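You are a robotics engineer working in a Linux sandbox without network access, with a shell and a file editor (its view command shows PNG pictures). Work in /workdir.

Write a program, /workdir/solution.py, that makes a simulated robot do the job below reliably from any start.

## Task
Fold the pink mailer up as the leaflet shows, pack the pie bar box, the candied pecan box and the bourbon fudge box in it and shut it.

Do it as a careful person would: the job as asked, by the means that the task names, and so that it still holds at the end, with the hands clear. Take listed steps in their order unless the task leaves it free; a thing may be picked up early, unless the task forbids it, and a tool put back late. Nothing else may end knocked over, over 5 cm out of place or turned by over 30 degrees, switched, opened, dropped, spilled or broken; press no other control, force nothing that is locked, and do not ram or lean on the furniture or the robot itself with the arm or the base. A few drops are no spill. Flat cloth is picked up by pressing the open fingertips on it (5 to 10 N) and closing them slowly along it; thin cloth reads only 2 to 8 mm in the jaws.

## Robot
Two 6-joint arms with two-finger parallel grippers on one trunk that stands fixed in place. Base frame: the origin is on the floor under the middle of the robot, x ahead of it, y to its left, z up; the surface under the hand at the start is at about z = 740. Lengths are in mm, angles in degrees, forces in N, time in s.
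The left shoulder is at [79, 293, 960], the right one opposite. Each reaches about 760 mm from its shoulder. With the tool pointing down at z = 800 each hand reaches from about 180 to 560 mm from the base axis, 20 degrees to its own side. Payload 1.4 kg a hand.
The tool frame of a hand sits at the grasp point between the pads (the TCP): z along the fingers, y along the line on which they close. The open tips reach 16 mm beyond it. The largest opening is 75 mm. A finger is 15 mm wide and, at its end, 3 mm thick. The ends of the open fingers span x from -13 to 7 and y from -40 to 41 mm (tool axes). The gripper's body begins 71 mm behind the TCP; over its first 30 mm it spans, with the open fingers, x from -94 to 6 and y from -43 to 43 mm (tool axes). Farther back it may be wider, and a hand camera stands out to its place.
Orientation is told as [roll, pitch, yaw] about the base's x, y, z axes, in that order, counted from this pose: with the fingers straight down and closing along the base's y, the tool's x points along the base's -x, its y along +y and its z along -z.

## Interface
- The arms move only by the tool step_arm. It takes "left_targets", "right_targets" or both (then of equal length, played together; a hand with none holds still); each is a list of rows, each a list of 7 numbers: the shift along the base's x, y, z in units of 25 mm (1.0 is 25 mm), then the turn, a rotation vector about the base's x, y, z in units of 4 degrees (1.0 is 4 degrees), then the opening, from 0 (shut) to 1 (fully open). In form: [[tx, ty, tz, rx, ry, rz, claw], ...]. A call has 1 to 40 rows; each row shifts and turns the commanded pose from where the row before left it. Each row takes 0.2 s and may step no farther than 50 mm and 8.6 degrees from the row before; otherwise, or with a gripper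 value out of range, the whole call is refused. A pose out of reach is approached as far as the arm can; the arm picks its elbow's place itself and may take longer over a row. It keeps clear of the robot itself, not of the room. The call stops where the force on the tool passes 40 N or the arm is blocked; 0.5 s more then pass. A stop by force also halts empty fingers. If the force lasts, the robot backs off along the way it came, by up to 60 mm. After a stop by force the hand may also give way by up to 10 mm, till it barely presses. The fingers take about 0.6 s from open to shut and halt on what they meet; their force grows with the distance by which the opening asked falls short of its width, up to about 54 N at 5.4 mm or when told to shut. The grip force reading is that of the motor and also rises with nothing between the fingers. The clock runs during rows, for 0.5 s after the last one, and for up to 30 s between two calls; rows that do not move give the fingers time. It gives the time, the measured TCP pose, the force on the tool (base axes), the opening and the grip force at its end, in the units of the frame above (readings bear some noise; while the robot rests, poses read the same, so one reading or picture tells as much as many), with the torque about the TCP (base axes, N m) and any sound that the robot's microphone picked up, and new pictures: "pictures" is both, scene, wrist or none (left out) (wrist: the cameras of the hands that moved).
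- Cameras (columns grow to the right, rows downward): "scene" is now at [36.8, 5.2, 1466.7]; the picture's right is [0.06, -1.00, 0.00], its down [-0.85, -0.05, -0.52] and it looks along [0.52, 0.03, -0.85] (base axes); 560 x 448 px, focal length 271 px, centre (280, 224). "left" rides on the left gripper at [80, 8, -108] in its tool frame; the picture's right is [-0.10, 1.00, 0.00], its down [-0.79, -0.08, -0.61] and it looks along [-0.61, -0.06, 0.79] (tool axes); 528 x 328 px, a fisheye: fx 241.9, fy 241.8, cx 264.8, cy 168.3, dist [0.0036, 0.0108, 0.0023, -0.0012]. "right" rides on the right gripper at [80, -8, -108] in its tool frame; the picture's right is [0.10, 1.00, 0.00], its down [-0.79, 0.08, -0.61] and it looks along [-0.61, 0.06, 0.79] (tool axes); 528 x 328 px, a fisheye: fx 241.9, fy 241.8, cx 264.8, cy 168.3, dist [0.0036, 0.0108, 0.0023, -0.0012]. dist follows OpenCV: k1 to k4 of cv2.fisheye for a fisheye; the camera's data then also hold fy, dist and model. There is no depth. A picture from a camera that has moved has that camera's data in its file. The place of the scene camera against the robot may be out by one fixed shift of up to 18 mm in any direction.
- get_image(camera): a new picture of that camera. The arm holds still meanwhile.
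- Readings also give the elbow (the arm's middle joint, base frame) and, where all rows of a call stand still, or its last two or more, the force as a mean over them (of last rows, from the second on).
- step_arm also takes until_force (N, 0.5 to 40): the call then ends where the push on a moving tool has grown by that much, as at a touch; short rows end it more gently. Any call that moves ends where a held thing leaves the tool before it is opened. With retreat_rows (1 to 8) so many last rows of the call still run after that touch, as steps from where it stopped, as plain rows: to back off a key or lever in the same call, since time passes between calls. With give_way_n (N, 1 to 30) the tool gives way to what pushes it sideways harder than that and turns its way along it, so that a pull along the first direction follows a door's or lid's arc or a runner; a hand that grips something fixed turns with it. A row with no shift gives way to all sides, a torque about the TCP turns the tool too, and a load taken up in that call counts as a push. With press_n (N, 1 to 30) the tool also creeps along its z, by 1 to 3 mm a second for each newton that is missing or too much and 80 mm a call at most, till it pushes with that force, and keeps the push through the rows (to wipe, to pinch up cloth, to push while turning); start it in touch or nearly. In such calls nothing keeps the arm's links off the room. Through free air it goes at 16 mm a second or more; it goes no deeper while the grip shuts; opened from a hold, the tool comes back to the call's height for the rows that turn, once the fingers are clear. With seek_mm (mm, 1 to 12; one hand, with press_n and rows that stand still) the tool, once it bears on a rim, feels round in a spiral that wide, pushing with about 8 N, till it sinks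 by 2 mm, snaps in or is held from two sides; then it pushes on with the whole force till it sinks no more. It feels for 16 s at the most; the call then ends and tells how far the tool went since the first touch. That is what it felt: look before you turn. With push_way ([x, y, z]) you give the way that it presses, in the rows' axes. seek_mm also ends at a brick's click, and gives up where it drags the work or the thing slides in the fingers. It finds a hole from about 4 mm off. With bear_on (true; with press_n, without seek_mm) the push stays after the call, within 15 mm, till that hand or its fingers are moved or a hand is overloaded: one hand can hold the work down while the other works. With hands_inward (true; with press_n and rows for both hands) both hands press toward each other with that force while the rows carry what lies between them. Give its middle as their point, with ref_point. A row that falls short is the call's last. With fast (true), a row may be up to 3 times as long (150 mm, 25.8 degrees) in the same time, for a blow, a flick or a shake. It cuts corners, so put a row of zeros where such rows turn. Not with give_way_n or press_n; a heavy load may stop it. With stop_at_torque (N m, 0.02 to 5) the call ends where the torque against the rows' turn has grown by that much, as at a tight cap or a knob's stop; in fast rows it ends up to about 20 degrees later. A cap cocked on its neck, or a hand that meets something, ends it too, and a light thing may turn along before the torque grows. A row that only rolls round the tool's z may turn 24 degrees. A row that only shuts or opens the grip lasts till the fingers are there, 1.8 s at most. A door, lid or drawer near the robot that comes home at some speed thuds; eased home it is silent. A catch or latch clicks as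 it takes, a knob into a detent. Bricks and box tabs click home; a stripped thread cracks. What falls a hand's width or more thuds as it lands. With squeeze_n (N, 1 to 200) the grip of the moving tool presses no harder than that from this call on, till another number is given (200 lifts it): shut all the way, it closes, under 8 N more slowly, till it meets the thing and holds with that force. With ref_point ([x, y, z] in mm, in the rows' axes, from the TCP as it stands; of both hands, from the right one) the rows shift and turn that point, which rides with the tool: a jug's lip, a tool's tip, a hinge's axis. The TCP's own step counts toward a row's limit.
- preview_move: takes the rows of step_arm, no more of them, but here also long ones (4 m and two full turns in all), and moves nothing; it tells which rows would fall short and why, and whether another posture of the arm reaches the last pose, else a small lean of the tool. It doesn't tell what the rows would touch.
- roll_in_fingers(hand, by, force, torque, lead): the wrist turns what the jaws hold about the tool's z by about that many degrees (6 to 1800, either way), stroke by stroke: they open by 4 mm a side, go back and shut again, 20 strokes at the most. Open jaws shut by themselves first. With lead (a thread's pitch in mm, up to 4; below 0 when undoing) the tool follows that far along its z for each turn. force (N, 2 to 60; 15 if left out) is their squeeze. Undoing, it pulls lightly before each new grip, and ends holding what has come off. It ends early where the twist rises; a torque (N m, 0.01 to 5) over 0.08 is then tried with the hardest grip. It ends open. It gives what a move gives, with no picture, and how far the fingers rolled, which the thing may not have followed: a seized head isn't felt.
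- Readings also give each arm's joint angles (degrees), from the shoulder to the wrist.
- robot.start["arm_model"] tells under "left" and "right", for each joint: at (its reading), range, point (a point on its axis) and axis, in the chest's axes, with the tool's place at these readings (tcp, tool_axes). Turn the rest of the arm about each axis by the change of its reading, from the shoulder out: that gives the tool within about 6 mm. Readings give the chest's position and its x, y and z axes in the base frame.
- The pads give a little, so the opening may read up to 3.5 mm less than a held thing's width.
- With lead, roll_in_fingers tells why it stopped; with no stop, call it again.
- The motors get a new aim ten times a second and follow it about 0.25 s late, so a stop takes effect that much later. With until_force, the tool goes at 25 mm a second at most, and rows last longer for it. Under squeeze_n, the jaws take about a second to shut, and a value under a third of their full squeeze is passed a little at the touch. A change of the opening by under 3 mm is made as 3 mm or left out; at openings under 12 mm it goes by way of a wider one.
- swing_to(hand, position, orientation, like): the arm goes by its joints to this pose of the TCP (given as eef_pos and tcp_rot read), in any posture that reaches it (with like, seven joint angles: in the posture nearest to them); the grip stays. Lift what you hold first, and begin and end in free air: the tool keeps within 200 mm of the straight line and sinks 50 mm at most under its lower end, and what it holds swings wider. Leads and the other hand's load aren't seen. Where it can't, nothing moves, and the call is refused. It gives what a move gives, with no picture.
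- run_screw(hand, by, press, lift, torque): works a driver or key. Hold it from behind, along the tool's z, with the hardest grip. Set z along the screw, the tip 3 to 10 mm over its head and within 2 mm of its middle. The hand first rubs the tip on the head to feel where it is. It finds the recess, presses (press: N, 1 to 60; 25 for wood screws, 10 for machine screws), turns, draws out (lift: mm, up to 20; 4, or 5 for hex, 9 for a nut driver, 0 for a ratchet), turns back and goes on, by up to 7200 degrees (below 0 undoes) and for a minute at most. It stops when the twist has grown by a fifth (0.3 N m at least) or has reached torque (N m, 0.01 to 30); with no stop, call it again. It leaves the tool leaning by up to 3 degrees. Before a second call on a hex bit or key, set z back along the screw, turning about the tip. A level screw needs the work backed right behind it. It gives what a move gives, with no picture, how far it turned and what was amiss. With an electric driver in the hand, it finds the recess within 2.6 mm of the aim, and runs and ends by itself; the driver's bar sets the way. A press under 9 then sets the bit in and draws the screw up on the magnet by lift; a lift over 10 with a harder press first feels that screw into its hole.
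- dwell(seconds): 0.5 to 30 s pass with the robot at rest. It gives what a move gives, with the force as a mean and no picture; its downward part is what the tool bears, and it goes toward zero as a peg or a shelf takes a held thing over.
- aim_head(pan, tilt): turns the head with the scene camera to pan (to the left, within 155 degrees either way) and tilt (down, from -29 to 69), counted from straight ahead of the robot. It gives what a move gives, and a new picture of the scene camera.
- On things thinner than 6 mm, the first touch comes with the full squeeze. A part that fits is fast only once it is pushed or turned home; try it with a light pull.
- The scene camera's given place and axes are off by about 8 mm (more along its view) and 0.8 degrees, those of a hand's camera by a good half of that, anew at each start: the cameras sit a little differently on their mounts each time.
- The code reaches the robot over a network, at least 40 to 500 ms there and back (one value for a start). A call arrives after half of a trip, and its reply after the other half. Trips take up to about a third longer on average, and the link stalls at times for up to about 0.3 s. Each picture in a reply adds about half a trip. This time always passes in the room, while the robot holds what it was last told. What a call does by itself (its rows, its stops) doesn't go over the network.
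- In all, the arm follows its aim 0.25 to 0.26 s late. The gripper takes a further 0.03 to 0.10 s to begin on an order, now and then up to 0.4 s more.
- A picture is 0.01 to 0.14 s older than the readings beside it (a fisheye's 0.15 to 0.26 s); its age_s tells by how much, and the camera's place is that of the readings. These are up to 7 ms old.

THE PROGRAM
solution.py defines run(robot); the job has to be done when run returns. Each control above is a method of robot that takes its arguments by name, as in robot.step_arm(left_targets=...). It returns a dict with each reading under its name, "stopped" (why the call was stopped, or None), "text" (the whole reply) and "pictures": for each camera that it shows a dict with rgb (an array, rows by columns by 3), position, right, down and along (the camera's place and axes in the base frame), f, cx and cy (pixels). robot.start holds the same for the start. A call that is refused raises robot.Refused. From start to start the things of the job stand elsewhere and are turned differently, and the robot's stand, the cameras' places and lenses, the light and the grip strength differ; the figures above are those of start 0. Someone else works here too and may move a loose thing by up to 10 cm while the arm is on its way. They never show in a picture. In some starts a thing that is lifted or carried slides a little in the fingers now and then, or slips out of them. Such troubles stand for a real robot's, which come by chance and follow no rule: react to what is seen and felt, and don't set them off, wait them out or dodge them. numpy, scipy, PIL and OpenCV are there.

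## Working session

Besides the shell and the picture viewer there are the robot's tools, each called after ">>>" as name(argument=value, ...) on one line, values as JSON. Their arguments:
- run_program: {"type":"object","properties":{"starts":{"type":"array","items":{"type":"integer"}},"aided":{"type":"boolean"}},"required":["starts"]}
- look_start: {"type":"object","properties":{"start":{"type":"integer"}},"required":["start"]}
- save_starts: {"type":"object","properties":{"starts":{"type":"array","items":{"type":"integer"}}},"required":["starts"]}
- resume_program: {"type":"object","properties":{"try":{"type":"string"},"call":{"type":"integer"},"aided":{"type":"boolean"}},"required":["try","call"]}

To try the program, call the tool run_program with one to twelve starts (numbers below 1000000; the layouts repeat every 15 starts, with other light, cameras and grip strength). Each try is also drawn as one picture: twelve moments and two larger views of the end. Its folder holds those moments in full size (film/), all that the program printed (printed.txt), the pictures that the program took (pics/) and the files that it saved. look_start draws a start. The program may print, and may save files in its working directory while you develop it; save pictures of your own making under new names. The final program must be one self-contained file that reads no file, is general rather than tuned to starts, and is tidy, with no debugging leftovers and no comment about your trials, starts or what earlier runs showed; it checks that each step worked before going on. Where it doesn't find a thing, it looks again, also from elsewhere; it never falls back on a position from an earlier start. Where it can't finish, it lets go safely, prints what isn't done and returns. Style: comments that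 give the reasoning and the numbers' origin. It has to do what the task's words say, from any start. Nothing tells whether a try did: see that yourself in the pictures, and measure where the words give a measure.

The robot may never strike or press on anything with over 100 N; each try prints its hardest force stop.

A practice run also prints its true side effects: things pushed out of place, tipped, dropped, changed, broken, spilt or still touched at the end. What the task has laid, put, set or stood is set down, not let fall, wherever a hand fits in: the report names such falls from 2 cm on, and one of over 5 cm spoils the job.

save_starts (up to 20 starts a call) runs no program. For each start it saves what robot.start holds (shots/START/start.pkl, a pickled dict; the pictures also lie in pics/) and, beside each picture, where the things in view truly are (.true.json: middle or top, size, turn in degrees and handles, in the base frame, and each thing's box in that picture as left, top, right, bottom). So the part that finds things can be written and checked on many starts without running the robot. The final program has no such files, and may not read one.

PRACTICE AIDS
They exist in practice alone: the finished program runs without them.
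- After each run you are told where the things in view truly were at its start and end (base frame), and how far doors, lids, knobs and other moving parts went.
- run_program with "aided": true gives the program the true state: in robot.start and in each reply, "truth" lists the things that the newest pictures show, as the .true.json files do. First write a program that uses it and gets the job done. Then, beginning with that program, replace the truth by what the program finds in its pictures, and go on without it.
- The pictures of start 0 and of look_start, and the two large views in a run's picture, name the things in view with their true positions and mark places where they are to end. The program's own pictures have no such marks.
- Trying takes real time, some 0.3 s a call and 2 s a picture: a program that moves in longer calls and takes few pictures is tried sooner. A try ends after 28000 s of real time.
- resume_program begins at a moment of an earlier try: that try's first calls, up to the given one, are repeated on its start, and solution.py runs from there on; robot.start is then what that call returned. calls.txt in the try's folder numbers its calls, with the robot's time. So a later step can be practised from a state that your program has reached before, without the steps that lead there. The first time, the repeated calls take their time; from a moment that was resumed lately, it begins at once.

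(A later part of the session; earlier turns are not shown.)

```bash
cd /workdir && cat src/p3.py src/p6.py
```

```text
# --------------------------------------------------------------------------------------- motion

STIFFNESS = V(300, 350, 400, 13, 15, 9)     # of the joints' servos, N m / rad, measured by pressing on the table


class Failed(Exception):
    """A step did not go as it should; the hands back out and the state is measured anew."""


class Bot:
    """The robot in calibrated coordinates, with what is known of the mailer and the goods."""

    def __init__(self, robot):
        self.robot, self.reply = robot, robot.start
        self.arm = {s: Arm(robot.start, hand) for s, hand in HAND.items()}
        self.mount = {s: np.zeros(6) for s in (1, -1, 0)}       # each camera's shift and turn; 0 is the head's
        self.box = Box()
        self.station = 0            # the box's yaw for which the tool axes given to way() hold as they are
        self.clicks = 0
        self.aim = {s: self.read_pose(s) for s in HAND}
        self.opening = {s: min(75., self.width(s)) for s in HAND}
        self.target = {s: self.here(s) for s in HAND}
        self.busy = 1               # the hand that moved last
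        self.grip_point = None      # where the holding fingertip was when the box's place was last updated
        self.bending = ()           # the creases that the present step works on
        self.bent = set()           # those that any step has worked on; the others cannot but be flat
        self.goods = {}             # poses of the goods on the table
        self.brought = set()        # the goods that have been carried toward the mailer
        self.packed = {}            # poses, in the box frame, of those that lie in it
        self.latched = set()        # the sides whose tabs were heard to click
        self.lid_home = False       # whether the lid was felt to go all the way down
        self.tries = collections.Counter()

    def read(self, s, name):
        return np.array(self.reply[f'{HAND[s]}_{name}'], float)

    def read_pose(self, s):
        """TCP and tool axes as the robot reads them."""
        turn = Rotation.from_euler('xyz', self.read(s, 'tcp_rot'), degrees=True).as_matrix()
        return self.read(s, 'eef_pos'), turn @ DOWNWARD

    def joints(self, s):
        return self.read(s, 'joint angles')[self.arm[s].used]

    def width(self, s):
        return float(self.read(s, 'width'))

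    def pose(self, s):
        """TCP and tool axes, corrected by the calibration."""
        return self.arm[s].shifted(*self.read_pose(s), self.joints(s), self.arm[s].offsets)

    def tip(self, s, finger=0):
        p, R = self.pose(s)
        return p + R @ (TIP + V(0, finger * self.width(s) / 2, 0))

    def here(self, s):
        """The waypoint at which a hand is now."""
        return Way(self.tip(s), self.pose(s)[1], self.opening[s])

    def way(self, p, R, w=0., finger=0, F=(0, 0, 0)):
        """A waypoint whose place and force are given in the box frame."""
        return Way(self.box.to_base(p), yawed(self.box.pose[2] - self.station) @ R, w, finger, self.box.axes @ V(*F))

    def order(self, s, way):
        """The pose to command for a waypoint: beyond it by as much as the soft joints yield to its force."""
        arm = self.arm[s]
        q, _ = arm.ik(way.tcp(), way.R, self.joints(s))
        _, _, points, axes = arm.fk(q)
        torque = np.cross(axes, (way.p - points) / 1000) @ way.F
        return arm.shifted(way.tcp(), way.R, q, np.degrees(torque / STIFFNESS) - arm.offsets)

    def go(self, ways, step=25, turn=6, hold=0, may_stop=False, **options):
        """Moves the hands through their waypoints ({side: Way or list}) together, a row at most step mm and
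        turn degrees, then holds for so many rows. Raises Failed on a stop unless may_stop."""
        ways = {s: w if isinstance(w, list) else [w] for s, w in ways.items()}
        rows, legs = {s: [] for s in ways}, []
        self.busy = list(ways)[-1]
        for k in range(max(map(len, ways.values()))):
            leg = {s: w[min(k, len(w) - 1)] for s, w in ways.items()}
            moves = {}
            for s, way in leg.items():
                p, R = self.order(s, way)
                moves[s] = (p - self.aim[s][0], to_rv(R @ self.aim[s][1].T), self.opening[s], way.w)
                self.aim[s], self.opening[s] = (p, R), way.w
            n = max(int(max(np.linalg.norm(d) / step, np.linalg.norm(r) / turn)) + 1 for d, r, _, _ in moves.values())
            for s, (d, r, w0, w1) in moves.items():
                rows[s] += [[*d / n / 25, *r / n / 4, (w0 + (w1 - w0) * (i + 1) / n) / 75] for i in range(n)]
            legs += [leg] * n
        for s in rows:
            rows[s] += [[0] * 6 + [self.opening[s] / 75]] * hold
        legs += legs[-1:] * hold
        for first in range(0, len(legs), 40):
            call = {HAND[s] + '_targets': [[*map(float, row[:6]), float(np.clip(row[6], 0, 1))]
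                                           for row in rows[s][first:first + 40]] for s in rows}
            call.update({k: v for k, v in options.items() if k != 'pictures' or first + 40 >= len(legs)})
            self.reply = self.robot.step_arm(**call)
            self.clicks += self.reply['text'].count('click')
            stopped = self.reply['stopped'] or ('out of reach' if 'out of reach' in self.reply['text'] else '')
            done = min(first + 40, len(legs))
            if stopped:
                row = re.search(r'row (\d+)', self.reply['stopped'] or self.reply['text'])
                done = min(done, first + int(row.group(1))) if row else done
            self.target.update(legs[done - 1])
            if stopped:
                self.opening.update({s: 75 * rows[s][done - 1][6] for s in rows})
                break
        if not stopped:
            return True
        # After a stop the robot takes the poses that it has reached as its commands.
        for s in HAND if self.reply['stopped'] else ways:
            self.aim[s] = self.read_pose(s)
        if 'held thing' in stopped and not may_stop:
            # A flap that slips from between the jaws ends a call too; it is no obstacle.
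            rest = [leg for k, leg in enumerate(legs[done - 1:]) if k == 0 or leg is not legs[done + k - 2]]
            ways = {s: [leg.get(s, self.target[s]) for leg in rest] for s in HAND}
            return self.go(ways, step, turn, hold, **options)
        if not may_stop:
            raise Failed(stopped)
        return False

    def resync(self, *sides):
        """Rows are relative, and a stop leaves the command some millimetres from where it is reckoned to be.
        A swing to the reckoned pose makes it exact again. These hands must be at rest in free air."""
        for s in sides:
            (p, R), (p1, R1) = self.aim[s], self.read_pose(s)
            if np.linalg.norm(p - p1) > 3 or np.linalg.norm(to_rv(R @ R1.T)) > .9:     # more than friction leaves
                angles = Rotation.from_matrix(R @ DOWNWARD).as_euler('xyz', degrees=True)
                with contextlib.suppress(self.robot.Refused):
                    self.reply = self.robot.swing_to(hand=HAND[s], position=p.tolist(), orientation=angles.tolist(),
                                                     like=self.read(s, 'joint angles').tolist())

    def camera(self, s, picture):
        """Calibrated place and axes of the head's camera (s = 0) or of a hand's."""
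        p = V(*picture['position'])
        R = Rotation.from_matrix(np.array([picture[k] for k in ('right', 'down', 'along')]).T).as_matrix()
        if s:
            (p0, R0), (p1, R1) = self.read_pose(s), self.pose(s)
            p, R = p1 + R1 @ R0.T @ (p - p0), R1 @ R0.T @ R
        return p + R @ self.mount[s][:3], R @ rv(*self.mount[s][3:])

    def views(self):
        """The pictures of the last reply, {0: head, 1: left, -1: right}, with the robot masked out."""
        views = {}
        for s, name in ((0, 'scene'), *HAND.items()):
            picture = self.reply['pictures'].get(name)
            if picture is not None:
                views[s] = View(picture, *self.camera(s, picture))
                solids = [] if s else [PLATE]
                for k, arm in self.arm.items():
                    solids += arm_solids(arm, self.joints(k) + arm.offsets, self.width(k), k == s)
                views[s].hide(solids)
        return views


# ------------------------------------------------------------------------------------- the job


def next_step(bot):
    """The first thing that the measured state still lacks: (function, its arguments, pose that it needs)."""
    box = bot.box
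    flat_sides = [s for s, side in HAND.items() if box[side + ' outer'] < 35]       # a raised one hides its ears
    if len(flat_sides) == 2 and min(box['front'], box['back']) < 45:
        if box['tuck'] < 30:
            return (prise_lid if tuck_gap(box) < 8 else crease_tuck), (), ACROSS
        return (crease_front if box['front'] < 9 else raise_walls), (), ACROSS
    for s in flat_sides:
        for end, wall in ((-1, 'front'), (1, 'back')):
            if box[f'{HAND[s]} {wall} ear'] < 55:
                return fold_ear, (s, end), AHEAD
    for s in (-1, 1):
        outer = box[HAND[s] + ' outer']
        if outer < (75 if s in bot.latched else 85):        # unlatched, a side wall springs back to about 55 degrees
            return (crease_side if outer < 10 else roll_side), (s,), AHEAD
    if len(bot.packed) < len(GOODS):
        for s, side in HAND.items():
            if box[side + ' wing'] < 80 and not bot.packed:
                return fold_wing, (s,), NEAR + (0, 0, s * 4)
        if box['lid'] > -13:
            return open_lid, (), NEAR
        name = next(name for name in GOODS if name not in bot.packed)
        return (spread if len(bot.packed) == 2 and middle_gap(bot)[1] < 52 else pack), (name,), NEAR
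    if not bot.lid_home or box['lid'] < 70:       # with its tuck flap outside, the lid springs back to 55 degrees
        return shut, (), SHUT
    return None


def work(bot):
    """Does step after step, each from the pose that it needs, and measures the mailer after each."""
    while (step := next_step(bot)) is not None:
        action, arguments, pose = step
        box, what = bot.box, (action.__name__, *arguments)
        # Lying across, the blank just fits between the robot's plate and the leaflet.
        tolerance = V(13 if pose is ACROSS else 20, 20, 6)
        moving = (abs(V(*(box.pose - pose)[:2], wrap(box.pose[2] - pose[2]))) > tolerance).any()
        if moving:
            what, action, arguments = ('move for', *what), drag if box['front'] < 45 else carry, (pose,)
        bot.tries[what] += 1
        if bot.tries[what] > (12 if moving else 6):     # a half turn of the mailer takes up to four moves
            raise Failed(' '.join(map(str, what)) + ' did not work')
        bot.station, bot.bending = pose[2], ()
        in_doubt = bot.tries[what] > 1 and not moving
        try:
            action(bot, *arguments)
        except Failed:
            withdraw(bot)
            in_doubt = True
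        survey(bot, in_doubt)


def undone(bot):
    """The parts of the job that are left, in words."""
    folded = bot.packed or min(bot.box[side + ' wing'] for side in HAND.values()) >= 80
    packing = [f'packing the {name} box' for name in GOODS if name not in bot.packed]
    return ', '.join(([] if folded else ['folding the mailer']) + packing + ['shutting the lid'])


def run(robot):
    """Does the job, or lets go and tells what is left of it."""
    bot = Bot(robot)
    try:
        for needed in (7, 6, 5):
            try:
                calibrate(bot, needed)
                break
            except Failed:
                if needed == 5:
                    raise
        clear_table(bot)
        survey(bot)
        work(bot)
    except (Failed, robot.Refused) as reason:
        withdraw(bot)
        print(f'Not done: {undone(bot)} ({reason}).')
```

```bash
cd /workdir && cat src/p5.py
```

```text
# -------------------------------------------------------------------------------------- folding
# The creases are far stiffer than the card is heavy, so one hand holds the mailer down while the other folds.
# A crease springs back to about 0.55 * (farthest angle - 8 degrees), so each is bent well past its goal.
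# Places are in the box frame and follow from PANELS: the floor's creases lie at X = +-64 and Y = +-103, the lid's
# at X = 127 and 251, and the walls are 63 mm high. A fresh crease takes about 0.25 N m, which is 5 N at the 45 mm
# lever of a fingertip; a holding hand presses three times as hard. The leans keep each gripper's body and camera
# off the table, the standing panels and the other arm.
# Each step names in bot.bending the creases that are to be measured, and enters in bot.box the angles it expects.


class Arc:
    """The swing of a flap about a hinge point, from direction out (0 degrees) toward direction up (90)."""

    def __init__(self, hinge, out, up=UP):
        self.hinge, self.out, self.up = V(*hinge), V(*out), V(*up)

    def along(self, t):
        return self.out * cos(t) + self.up * sin(t)

    def onward(self, t):
        return self.up * cos(t) - self.out * sin(t)

    def at(self, t, r, behind=0):
        return self.hinge + r * self.along(t) - behind * self.onward(t)


def hold(bot, s, x, y, R, force, pull=0):
    """Presses a shut hand on the card at (x, y). It touches first: loaded in the air, it would swerve."""
    z = CARD + 6 * abs(R[2, 0])         # a corner of the 12 mm wide tip touches first
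    via(bot, s, bot.way((x, y, 25), R))
    via(bot, s, bot.way((x, y, z), R, F=-2 * UP), step=10, hold=1)
    x, y, _ = bot.box.from_base(bot.tip(s))
    via(bot, s, bot.way((x, y, z), R, F=(pull, 0, -force)), step=8)
    bot.grip_point = bot.tip(s)


def follow(bot, s):
    """The holding hand yields sideways, and the mailer goes with it."""
    bot.box.state[:2] += (bot.tip(s) - bot.grip_point)[:2]
    bot.grip_point = bot.tip(s)


def lifted(bot, s, *heights):
    """Waypoints straight above a hand. A first one of a few millimetres takes the load off before it moves on."""
    return [bot.here(s).but(z * UP) for z in heights]


def hold_floor(bot, s, x=6, tilt=20):
    """Holds the mailer by its floor, leaning so as to clear the front wall, the lid and the other hand."""
    R = lean(s, tilt, 32)
    via(bot, s, *[bot.way((x, s * y, z), R) for x, y, z in ((-45, 110, 150), (-35, tilt + 15, 110), (-10, tilt, 60))],
        step=35)
    hold(bot, s, x, s * tilt, R, 17)


def leave_floor(bot, s, tilt=20):
    R = lean(s, tilt, 32)
    via(bot, s, *lifted(bot, s, 3), bot.way((-10, s * tilt, 60), R), bot.way((-38, s * (tilt + 15), 120), R),
        bot.way((-45, s * 150, 160), R))


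def hold_front(bot, s, angle=91):
    """Holds the mailer down by its front wall and keeps that at this angle. The hand leans far out, or its
    wrist would push the tuck flap, and with it the back wall, away."""
    def way(angle, down=0):
        return front_grip(bot.box.but(front=angle), s * 50, -s * 90, -s * 48, 44).but(F=-down * UP)

    seize(bot, s, way(bot.box['front']), 200)
    via(bot, s, way(angle, 3), way(angle, 13), step=6, turn=3, hold=1)


def leave_front(bot, s):
    via(bot, s, *lifted(bot, s, 2))
    let_go(bot, s)


def tuck_gap(box):
    """Height of the tuck flap's edge over the table."""
    return box.on('tuck', 308, 0, -CARD / 2)[2]


def prise_lid(bot):
    """No finger gets under the flat blank. So one is pushed against the tuck flap's edge and lifts it by
    friction until the lid's crease keeps a few degrees."""
    bot.bending = ('lid',)
    R = yawed(-10) @ lean(-1, 9, 10)
    hold_R = lean(1, 25, 8)
    bot.go({1: bot.way((100, -10, 50), hold_R), -1: bot.way((320, 0, 40), R, 44, -1)}, step=35, turn=8)
    hold(bot, 1, 102, -10, hold_R, 17, pull=-3)
    push = 9

    def way(p, F=(0, 0, 0)):
        return bot.way(p, R, 44, -1, F)

    via(bot, -1, way((319, 0, 15)))
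    via(bot, -1, way((319, 0, 0), (0, 0, -7)), step=6, hold=1)
    via(bot, -1, way((304, 0, 0), (-5, 0, -8)), way((303, 0, 0), (-push, 0, -11)), step=5, hold=1)
    x = bot.box.from_base(bot.tip(-1, -1))[0]
    if x < 290:
        raise Failed('the fingertip did not catch the edge')
    arc = Arc((np.clip(x, 298, 308) - 181, 0, 0), (1, 0, 0))
    for step, angles in ((5, (0, 5, 10)), (8, (17, 24, 31))):
        via(bot, -1, *[way(arc.at(t, 181), -push * arc.along(t) + 1.7 * min(1, t / 8) * arc.onward(t)) for t in angles],
            step=step)
    via(bot, -1, way(arc.at(31, 186) + 5 * UP), way(arc.at(31, 210) + 5 * UP), step=12)
    via(bot, 1, *lifted(bot, 1, 3, 50))
    bot.box['lid'] = 4


def crease_tuck(bot):
    """Gets a finger under the tuck flap and creases it: raised, it is the ramp that lets a finger under the lid."""
    bot.bending = ('tuck', 'lid')
    arc = Arc((251, 0, 1), (1, 0, 0))
    z = np.clip(tuck_gap(bot.box) - 4, 6, 9)

    def way(t, load=1):
        R = lean(-1, np.interp(t, [30, 112], [52, 40]), 8)
        F = 6 * arc.onward(t) - np.interp(t, [100, 120], [0, 2]) * arc.along(t)
        return bot.way(arc.at(t, 42, 2), R, 44, -1, load * F)

    R, hold_R = lean(-1, 52, 8), lean(1, 25, 8)
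    bot.go({1: bot.way((100, -10, 50), hold_R), -1: bot.way((335, 0, 40), R, 44, -1)}, step=35, turn=8)
    hold(bot, 1, 102, -10, hold_R, 10)
    via(bot, -1, bot.way((325, 0, z), R, 44, -1), bot.way((295, 0, z), R, 44, -1), step=12)
    via(bot, 1, *lifted(bot, 1, 3, 25))
    hold(bot, 1, 200, 0, lean(1, 48, 10), 16)
    via(bot, -1, *[way(t) for t in np.linspace(15, 112, 7)], step=12, hold=1)
    via(bot, -1, way(95, 0), way(75, 0), bot.way((300, 0, 45), R, 44, -1), bot.way((330, 0, 90), R, 44, -1), step=15)
    via(bot, 1, *lifted(bot, 1, 3, 50))
    bot.box['tuck'] = 57


def under_lid(t):
    """Tool axes for the right finger under the lid while that stands at t degrees."""
    return (yawed(np.interp(t, [90, 130], [-18, 0]))
            @ lean(-1, np.interp(t, [5, 30, 80, 150], [52, 72, 62, 22]), np.interp(t, [90, 150], [0, 12])))


def crease_front(bot):
    """Holds the front wall down and lifts all the rest by the lid, so that the wall rests raised afterwards."""
    bot.bending = ('front', 'back', 'lid')
    arc, hold_R = Arc((-64, -15, 1), (1, 0, 0)), lean(1, 25, 8)
    bot.go({1: bot.way((-86, -10, 40), hold_R), -1: bot.way((320, -15, 60), under_lid(0))}, step=35, turn=8)
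    hold(bot, 1, -86, -10, hold_R, 15)
    via(bot, -1, *[bot.way((x, -15, z), under_lid(0)) for x, z in ((290, 20), (275, 8), (245, 8))])
    lift = ((2, 303), (5, 294), (10, 290), (20, 288), (30, 280), (40, 265), (50, 250), (58, 240))
    via(bot, -1, *[bot.way(arc.at(t, r), under_lid(t), F=arc.onward(t)) for t, r in lift], step=12, hold=1)
    via(bot, -1, *[bot.way(arc.at(t, r), under_lid(t)) for t, r in ((45, 262), (30, 285), (15, 300), (8, 320))],
        bot.way((310, -15, 50), under_lid(0)), bot.way((330, -15, 100), under_lid(0)), step=30)
    via(bot, 1, *lifted(bot, 1, 3, 50))
    bot.box = bot.box.but(front=16, lid=8)


def raise_walls(bot):
    """Folds the front wall over onto the floor and, while the left finger stays on it as the holder, the back
    wall likewise. Bent to 160 degrees they spring back to about upright.

    As the holder the left hand lies low, since the lid comes down on it. Both fingers let go together, so that
    the walls' pushes cancel and the mailer stays where it is."""
    bot.bending = ('front', 'back', 'lid', 'tuck')
    front, back = Arc((-64, 25, 1), (-1, 0, 0)), Arc((64, 0, 1), (1, 0, 0))
    low = lean(1, 66, 10)

    def left(t, load=1., R=None):
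        F = 5 * front.onward(t) - np.interp(t, [100, 120, 150], [0, 2, 1]) * front.along(t)
        p = front.at(t, 47, np.interp(t, [110, 140], [2, 4]))
        if R is not None:
            return bot.way(p, R, F=load * F)
        R = lean(1, np.interp(t, [30, 118, 150], [52, 38, 42]), 10)
        return bot.way(p, R, np.interp(t, [112, 140], [44, 0]), 1, load * F)

    def right(t, load=1.):
        r = np.interp(t, [58, 82, 112], [165, 88, 56])      # the finger slides from the lid down to the wall
        F = 300 / r * back.onward(t) - np.interp(t, [105, 125, 150], [0, 1.5, 1]) * back.along(t)
        return bot.way(back.at(t, r, 4), under_lid(t), F=load * F)

    R, hold_R = lean(1, 52, 10), lean(-1, 42, 12)
    bot.go({1: bot.way((-150, 25, 50), R, 44, 1),
            -1: [bot.way((170, -15, 140), hold_R), bot.way((60, -15, 70), hold_R)]}, step=35)
    hold(bot, -1, 10, -5, hold_R, 19, pull=-4)
    via(bot, 1, bot.way((-142, 25, 8), R, 44, 1), bot.way((-116, 25, 8), R, 44, 1), step=12)
    via(bot, 1, *[left(t) for t in (20, 35, 50, 66, 81, 97, 112, 126, 140, 152)], step=10, hold=1)
    via(bot, 1, left(162, 3.6), step=6, hold=2)
    via(bot, 1, left(155, 2.6, low), step=6, turn=3)
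    follow(bot, -1)
    via(bot, -1, *lifted(bot, -1, 3), bot.way((60, 0, 70), hold_R),
        *[bot.way((x, 0, z), under_lid(0)) for x, z in ((290, 110), (320, 60))], hold=2)
    bot.resync(-1)
    via(bot, -1, *[bot.way((x, 0, z), under_lid(0)) for x, z in ((290, 20), (275, 8), (245, 8))])
    via(bot, -1, *[right(t) for t in (4, 12, 24, 36, 47, 58, 64, 70, 76, 82)], step=14, hold=1)
    via(bot, -1, *[right(t) for t in (92, 102, 112, 120, 132, 142, 152)], step=12, hold=1)
    via(bot, -1, right(163, 3), step=6, hold=25)        # a crease that is held for some seconds keeps more
    bot.go({1: [left(t, 0, low) for t in (150, 135, 120, 102, 85)] + [bot.way((-150, 15, 70), low)],
            -1: [right(t, 0) for t in (145, 125, 110, 95, 79)] + [right(79, 0).but(bot.box.axes @ V(70, 0, 10))]},
           step=12)
    bot.box = bot.box.but(front=92, back=90, lid=0, tuck=48)
    for side in HAND.values():
        bot.box[side + ' front ear'], bot.box[side + ' back ear'] = -33, -22       # the floor bent them back


def fold_ear(bot, s, end):
    """Sweeps the ear on side s of the front (end = -1) or back wall (1) to about 155 degrees.

    If its wall tips inward the ear digs into the side flap. So the finger pushes low, and the holding hand
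    keeps the front wall, which is the softer one, at 80 degrees."""
    wall = 'front' if end < 0 else 'back'
    name = f'{HAND[s]} {wall} ear'
    bot.bending = (name, wall)
    w, start = 82 if end < 0 else min(90, bot.box[wall] + 6), min(bot.box[name], 0)
    arc = Arc((end * (64 + 13 * cos(w)), s * 100, 3 + 13 * sin(w)), (0, s, 0), (-end * sin(w), 0, cos(w)))

    def R(t):
        return yawed(s * (15 if end < 0 else np.interp(t, [0, 70, 150], [12, 22, 40]))) @ lean(s, 54)

    def way(t, load=2):
        p = arc.at(t, 44, np.interp(t, [0, 60, 120], [9, 5, 7])) + np.interp(t, [100, 150], [0, 5]) * UP
        return bot.way(p, R(t), F=load * arc.onward(t))

    if end < 0:
        hold_front(bot, -s, w)
        entry, leave = [(-115, 190, 140), (-115, 178, 40)], leave_front
    else:
        hold_floor(bot, -s)
        entry, leave = [(20, 215, 120), (30, 192, 30), (98, 180, 18)], leave_floor
    via(bot, s, *[bot.way((x, s * y, z), R(0)) for x, y, z in entry],
        bot.way(arc.at(start, 44) + (end * 32, 0, 0), R(0)))
    via(bot, s, *[way(t) for t in (start, 20, 40, 60, 80, 100, 120, 140, 158 + 5 * end)], step=12, hold=3)
    # A folded ear lies over the card in every view, so the finger has to tell whether it came through.
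    swept = np.linalg.norm(bot.tip(s) - bot.target[s].p) < 20
    via(bot, s, *[way(t, 0) for t in (140, 120, 100, 80)], bot.way((end * 20, s * 150, 30), R(80)),
        bot.way((0, s * 200, 110), R(0)), step=18)
    leave(bot, -s)
    bot.box[name] = 85 if swept else 35


def crease_side(bot, s):
    """Rolls the mailer by its front wall onto side s, so that the table bends the side flap up at its root."""
    bot.bending = (HAND[s] + ' outer',)
    box = bot.box
    grip, hinge = front_grip(box, s * 55, -s * 90, 0), box.to_base((0, s * 103, 0))

    def way(a):
        Q = box.axes @ rv(-s * a, 0, 0) @ box.axes.T
        return Way(hinge + Q @ (grip.p - hinge) + min(a, 30) / 2 * UP, Q @ grip.R)

    seize(bot, s, grip, 200)
    via(bot, s, *[way(a) for a in (15, 30, 45, 60)], step=15, turn=5, hold=2)
    via(bot, s, *[way(a) for a in (45, 30, 15, 0)], step=15, turn=5, hold=1)
    let_go(bot, s)
    box[HAND[s] + ' outer'] = 20


def right_back_wall(bot, s):
    """Draws the back ear down to the floor, which brings its wall upright. Folding the ears has left the wall
    leaning, and the ear then stands so high that the inner wall cannot roll over it."""
    R, ear = square(s, 0, 46), HAND[s] + ' back ear'
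    start = bot.way(bot.box.on(ear, 108, s * 134, 0), R, 34)
    swing = bot.box.but(back=92).on(ear, 108, s * 134, 0) - bot.box.on(ear, 108, s * 134, 0)
    clear = start.but(-90 * start.R[:, 2])
    via(bot, s, clear, start, step=20)
    via(bot, s, start.but(w=0), hold=4, squeeze_n=10)
    via(bot, s, start.but(bot.box.axes @ swing, w=0, F=5 * bot.box.axes @ unit(swing)), step=5, hold=8)
    here = bot.here(s).but(w=34)
    via(bot, s, here, here, clear, squeeze_n=200)


def roll_side(bot, s):
    """Stands the side wall up and rolls its inner wall over the ears until both tabs click into the floor.

    The other hand keeps the front wall upright, so that its end stops the side wall at 90 degrees; that would
    pass a leaning wall and lever the ears inward. The lower finger keeps the outer wall upright while the upper
    one folds the inner wall over; then both pinch the double wall lightly and slide down it."""
    arc, side = Arc((-6, s * 103, 1), (0, s, 0)), HAND[s]
    bot.bending = (side + ' outer',)

    def R(tilt):
        return square(s, tilt, np.interp(tilt, [16, 31], [35, 32]))

    def outside(tilt, w, z, push, lift=0):
        return bot.way((-4, s * 105, z), R(tilt), w, s, (0, -s * push, lift))

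    def astride(w, z, down=0):
        return bot.way((-4, s * 99, z), R(0), w, F=-down * UP)

    def set_side(outer, top, inner):
        angles = {'outer': outer, 'top': top, 'inner': inner, 'front ear': 90, 'back ear': 90}
        bot.box = bot.box.but(front=89, back=87, **{f'{side} {name}': a for name, a in angles.items()})

    hold_front(bot, -s)
    if bot.box['back'] < 86:
        right_back_wall(bot, s)
    clicks = bot.clicks
    via(bot, s, bot.way((-15, s * 275, 120), R(30)), *[bot.way((-6, s * y, 15), R(55)) for y in (262, 215)])
    lift = ((12, 100, 55, 0), (30, 100, 55, 0), (50, 96, 57, 15), (70, 90, 60, 34), (88, 87, 62, 36))
    via(bot, s, *[bot.way(arc.at(t, r, 2), R(tilt), w, -s, 1.5 * arc.onward(t)) for t, r, tilt, w in lift],
        step=12, hold=1)
    set_side(55, 38, 72)        # as the wall would spring back
    # Of the two creases, 7 mm apart, the first must fold all the way before the second yields; afterwards nothing
    # can bend it farther. So the upper fingertip bears only 17 mm beyond them at first.
    via(bot, s, outside(62, 36, 52, 6, -3), step=6, hold=1)
    via(bot, s, outside(56, 41, 42, 6, -7), outside(50, 40, 32, 6, -9), outside(47, 39, 29, 6, -10),
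        step=5, turn=3, hold=3)
    via(bot, s, outside(40, 45, 29, 6, -6), outside(31, 50, 29, 6, -3), step=6, turn=3, hold=1)
    via(bot, s, outside(24, 50, 26, 5, -2), outside(16, 46, 19, 5, -2), outside(8, 42, 13, 5, -4), step=6, turn=3)
    for squeeze in (13, 17, 13, 21):
        if bot.width(s) > 10.5:         # the finished double wall is 10 mm thick
            # The tabs scrape over the floor for the last 20 degrees. Friction locks the wall against any push but
            # one at its very foot.
            via(bot, s, outside(2, 36, 9, 4, -4), step=6, turn=3, hold=1)
            via(bot, s, outside(0, 24, 9, 3), outside(0, 12, 11, 2, 1), astride(0, 13), step=4, hold=3, squeeze_n=200)
        via(bot, s, astride(17, 15), astride(17, 33), step=8)
        via(bot, s, astride(0, 33), hold=3, squeeze_n=200)
        if bot.width(s) < 10.5:
            via(bot, s, astride(0, 28, 9), astride(0, 20, 13), step=4, hold=2, squeeze_n=squeeze)
        if bot.clicks - clicks >= 2:
            break
    if bot.clicks > clicks:
        bot.latched.add(s)
        set_side(90, 83, 97)
    here = bot.here(s).but(w=36)
    via(bot, s, here, here, bot.way((-45, s * 99, 100), R(0), 36), bot.way((-50, s * 190, 150), R(15)),
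        step=15, squeeze_n=200)
    leave_front(bot, -s)


def open_lid(bot):
    """Bends the lid back so that it rests about 25 degrees beyond upright and leaves room for the hands."""
    bot.bending = ('lid', 'tuck')
    R = lean(1, 12, 42)
    hold_front(bot, -1)
    via(bot, 1, bot.way((-50, 150, 130), R), bot.way((-10, 45, 105), R))
    via(bot, 1, *[bot.way((x, 42, z), R) for x, z in ((50, 105), (100, 122), (145, 108))], step=15, hold=8)
    via(bot, 1, bot.way((90, 42, 125), R), bot.way((-15, 45, 125), R), bot.way((-50, 150, 140), R))
    leave_front(bot, -1)
    bot.box['lid'] = -24


def fold_wing(bot, s):
    """Folds a lid wing flat onto the lid between the jaws; it springs back to a little over 90 degrees.

    The lid's crease is softer than the wing's, and the lid gives way until its tuck flap leans on the holding hand.
    To ease that, the finger is rolled at first so that it bears low on the wing."""
    name, box = HAND[s] + ' wing', bot.box.but(lid=7)
    bot.bending = (name, 'lid')
    behind = -28 + min(0, bot.box['lid'] - 7)

    def way(y, ahead, w, push=(0, 0), yaw=0):
        R = yawed(s * yaw) @ rv(0, 12 + 1.5 * yaw, 0) @ lean(s, 66, 0, 90)
        p = box.on('lid', 189 - yaw / 2, s * y, ahead)
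        return bot.way(p, R, w, 1 if R[0, 1] < 0 else -1, (-push[0], -s * push[1], 0))

    clear = bot.way((20, s * 200, 150), lean(s, 45, 15, 45))
    hold_floor(bot, -s, -5, 8)
    via(bot, s, clear, way(185, -25, 0, yaw=20), way(165, behind, 0, yaw=20), way(132, behind, 0, yaw=20))
    via(bot, s, way(132, -8, 0, (2, 0), 20), way(130, 7, 6, (3, 1), 18), way(124, 22, 24, (3, 1.5), 12),
        way(113, 32, 50, (1.5, 2), 5), way(100, 34, 64, (0, 2)), way(82, 33, 64, (0, 2)), step=12, hold=1)
    via(bot, s, way(80, 35, 38, (0, 2)), way(70, 27, 30, (0, 2)), way(66, 15, 18, (0, 1)), way(65, 2, 0),
        step=12, hold=9)
    via(bot, s, way(66, 20, 30), way(80, 33, 60), way(105, 33, 64), way(160, 33, 64), clear, step=14)
    leave_floor(bot, -s, 8)
    bot.box[name] = 95


# ------------------------------------------------------------------------- packing and shutting
# The goods lie side by side, lengthwise from front to back. The jaws cannot come near the side walls, so the
# first two are laid near the middle and spread apart; the third goes between them. The wings come down at
# Y = 86 to 92, which leaves a gap of about 62 mm.


def middle_gap(bot):
    """Middle and width of the free strip between two packed goods."""
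    low, high = sorted((good_corners(pose)[:, 1] for pose in bot.packed.values()), key=np.mean)
    return (low.max() + high.min()) / 2, high.min() - low.max()


def look_inside(bot, name):
    """A good that left the jaws on its way and is not on the table may have fallen into the mailer."""
    pose = find_good(look_from(bot, post), name, bot.box, inside=True) if name in bot.brought else None
    if pose is not None:
        pose = V(*bot.box.from_base(V(*pose[:2], TABLE))[:2], wrap(2 * (pose[2] - bot.box.pose[2])) / 2)
    if pose is None or (abs(good_corners(pose)[:, :2]) > (75, 110)).any():
        raise Failed(f'the {name} box is not to be seen')
    bot.packed[name] = pose


def pack(bot, name):
    """Lays a good in the mailer. It is there if the jaws still held it when it touched down on the floor."""
    locate_goods(bot, [other for other in GOODS if other not in bot.packed])
    if name not in bot.goods:
        return look_inside(bot, name)
    held = pick(bot, name, (30, 24, 34))        # with these leans the hand fits between front wall and lid
    if held is None:
        return park(bot, name)
    s, fwd = held
    bot.brought.add(name)
    if len(bot.packed) == 2:
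        y = middle_gap(bot)[0]
    else:
        y = 32 * (-np.sign(sum(pose[1] for pose in bot.packed.values())) or s)

    def way(x, y, z, w=0):
        return grip_way(s, V(*bot.box.to_base((x, y, 0))[:2], bot.box.pose[2]), fwd, TABLE + CARD + z).but(w=w)

    # The good stays low as long as it can, lest it slip, and passes ahead of the wing.
    path = [way(20, s * 195, 35), way(-8, s * 165, 78), way(-15, y, 78), way(0, y, 72)]
    try:
        convey(bot, s, *path, way(0, y, 30), step=20)
        for aside_by in (6, -12, None):         # if it lands on a neighbour, it is tried 6 mm to either side
            if lower(bot, s, way(0, y, 0)):
                break
            if aside_by is None:
                bot.packed = {other: pose * (1, .8, 1) for other, pose in bot.packed.items()}       # spread anew
                raise Failed('the good came down on something')
            convey(bot, s, way(0, y, 30), way(0, y := y + aside_by, 30), step=8)
    except Failed:
        if holds_good(bot, s):
            convey(bot, s, bot.here(s).but((path[-1].p[2] - bot.tip(s)[2]) * UP), path[1], step=20)
            lay_aside(bot, name, s, fwd)
        raise
    bot.packed[name] = V(0, y, 0)
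    here = bot.here(s).but(w=53)
    via(bot, s, here, here, here, here.but(25 * UP), way(-5, y, 80, 53), way(-45, y, 115, 53),
        way(-45, s * 200, 140, 53), step=15, squeeze_n=200)


def spread(bot, last):
    """Opens the jaws between the first two goods and so pushes them toward the sides.

    The hand that will bring the last good does it, so that its error is the same both times. Leaning fingers
    are a wedge in plan and turn the goods, so it stands as upright as the lid allows."""
    s = 1 if bot.goods.get(last, V(0, 0))[1] > 0 else -1
    y, R = middle_gap(bot)[0], lean(s, 0, 13)

    def way(y, z, w=0):
        return bot.way((-6, y, z), R, w)

    above = [bot.way((-60, s * 200, 150), R), bot.way((-60, y, 125), R), bot.way((-25, y, 90), R)]
    via(bot, s, *above, way(y, 35))
    via(bot, s, way(y, 9), way(y / 2, 9, 16), way(0, 9, 32), way(0, 9, 47), step=8, hold=2)
    via(bot, s, way(0, 9, 38), way(0, 35, 38), *above[::-1])
    bot.packed = {name: V(0, 53 * np.sign(pose[1] - y), 0) for name, pose in bot.packed.items()}


def shut(bot):
    """Shuts the lid with the left jaws astride the tuck flap's crease while the right hand backs the mailer.

    The front finger curls the tuck flap to 115 degrees, where it meets the wings and clears the front wall; the
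    other finger bears on the lid. Then the jaws turn with the lid until the flap is behind the front wall. They
    stay narrow: if the flap's edge came to bear on the finger's face, the lid would jam."""
    bot.bending = ('lid', 'tuck')

    def straddle(lid, tuck, r=44, push=2, onward=0):
        box, tilt = bot.box.but(lid=lid, tuck=tuck), np.interp(lid, [-27, 20, 45, 70], [34, 26, 22, 36])
        p, (Rs, _) = box.on('tuck', 251 + r, 20, -2.5), box.but((0, 0, 0)).frames()
        shutting, curling = (Rs[NAMES.index(name), :, 2] for name in ('lid', 'tuck'))
        w = (box.on('lid', 200, 20, -4) - p) @ shutting / (V(cos(tilt), 0, sin(tilt)) @ shutting)
        return bot.way(p, square(1, tilt, 25), np.clip(w, 40, 75), 1, push * curling + onward * shutting)

    def press(lid, tilt, w, force):
        return bot.way(bot.box.but(lid=lid).on('lid', 205, 20, -2.5), square(1, tilt, 25), w, -1, -force * UP)

    R = lean(-1, 58, 15)
    via(bot, -1, bot.way((220, 20, 150), R), bot.way((135, 20, 48), R), bot.way((80, 20, 38), R))
    via(bot, -1, bot.way((64, 20, 38), R), step=6, hold=1)
    lid, tuck = bot.box['lid'], bot.box['tuck']
    first = straddle(lid, tuck, push=0)
    wide = first.but(w=min(75, first.w + 16))
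    via(bot, 1, *[wide.but(bot.box.axes @ V(x, 0, z)) for x, z in ((-125, 35), (-5, 35), (5, 0))])
    curl = [straddle(a, max(t, tuck)) for a, t in ((-10, 50), (0, 60), (12, 75), (20, 88)) if a > lid]
    via(bot, 1, straddle(lid, tuck), *curl, straddle(max(lid, 28), 104), step=10, hold=1)
    via(bot, 1, straddle(40, 114, 41, 2.5, 1), straddle(50, 116, 39, 2.5, 2), step=8, hold=2, pictures='both')
    seen = bot.box.but(lid=45, tuck=116)
    scan_creases(list(bot.views().values()), seen, ['lid'])
    followed = seen['lid'] > 37         # a wing that lands on its side wall stops the lid at about 30 degrees
    if followed:
        via(bot, 1, straddle(60, 116, 37, 2.5, 3), straddle(69, 116, 36, 2.5, 3), step=8, turn=3, hold=1)
        via(bot, 1, press(72, 22, 46, 3), press(76, 6, 58, 4), step=6, turn=3, hold=1)
        via(bot, 1, press(83, -5, 60, 5), press(180 - bot.box['back'], -10, 60, 7), step=5, turn=3, hold=30)
        # The cameras can hardly tell the last ten degrees. The tips' midpoint ends 70 mm over the table on a shut
        # lid, and about 80 mm where a flap is caught.
        bot.lid_home = bot.tip(1)[2] < TABLE + 75
    else:
        via(bot, 1, straddle(28, 104), straddle(12, 80), straddle(0, 65).but(w=75), step=12)
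    top = max(TABLE + 235 - bot.tip(1)[2], 30)
    bot.go({1: lifted(bot, 1, 4, top), -1: [bot.way((x, 20, z), R) for x, z in ((90, 40), (160, 110))]}, step=12)
    bot.box = bot.box.but(lid=90, tuck=90) if followed else bot.box.but(lid=12, tuck=62)
```

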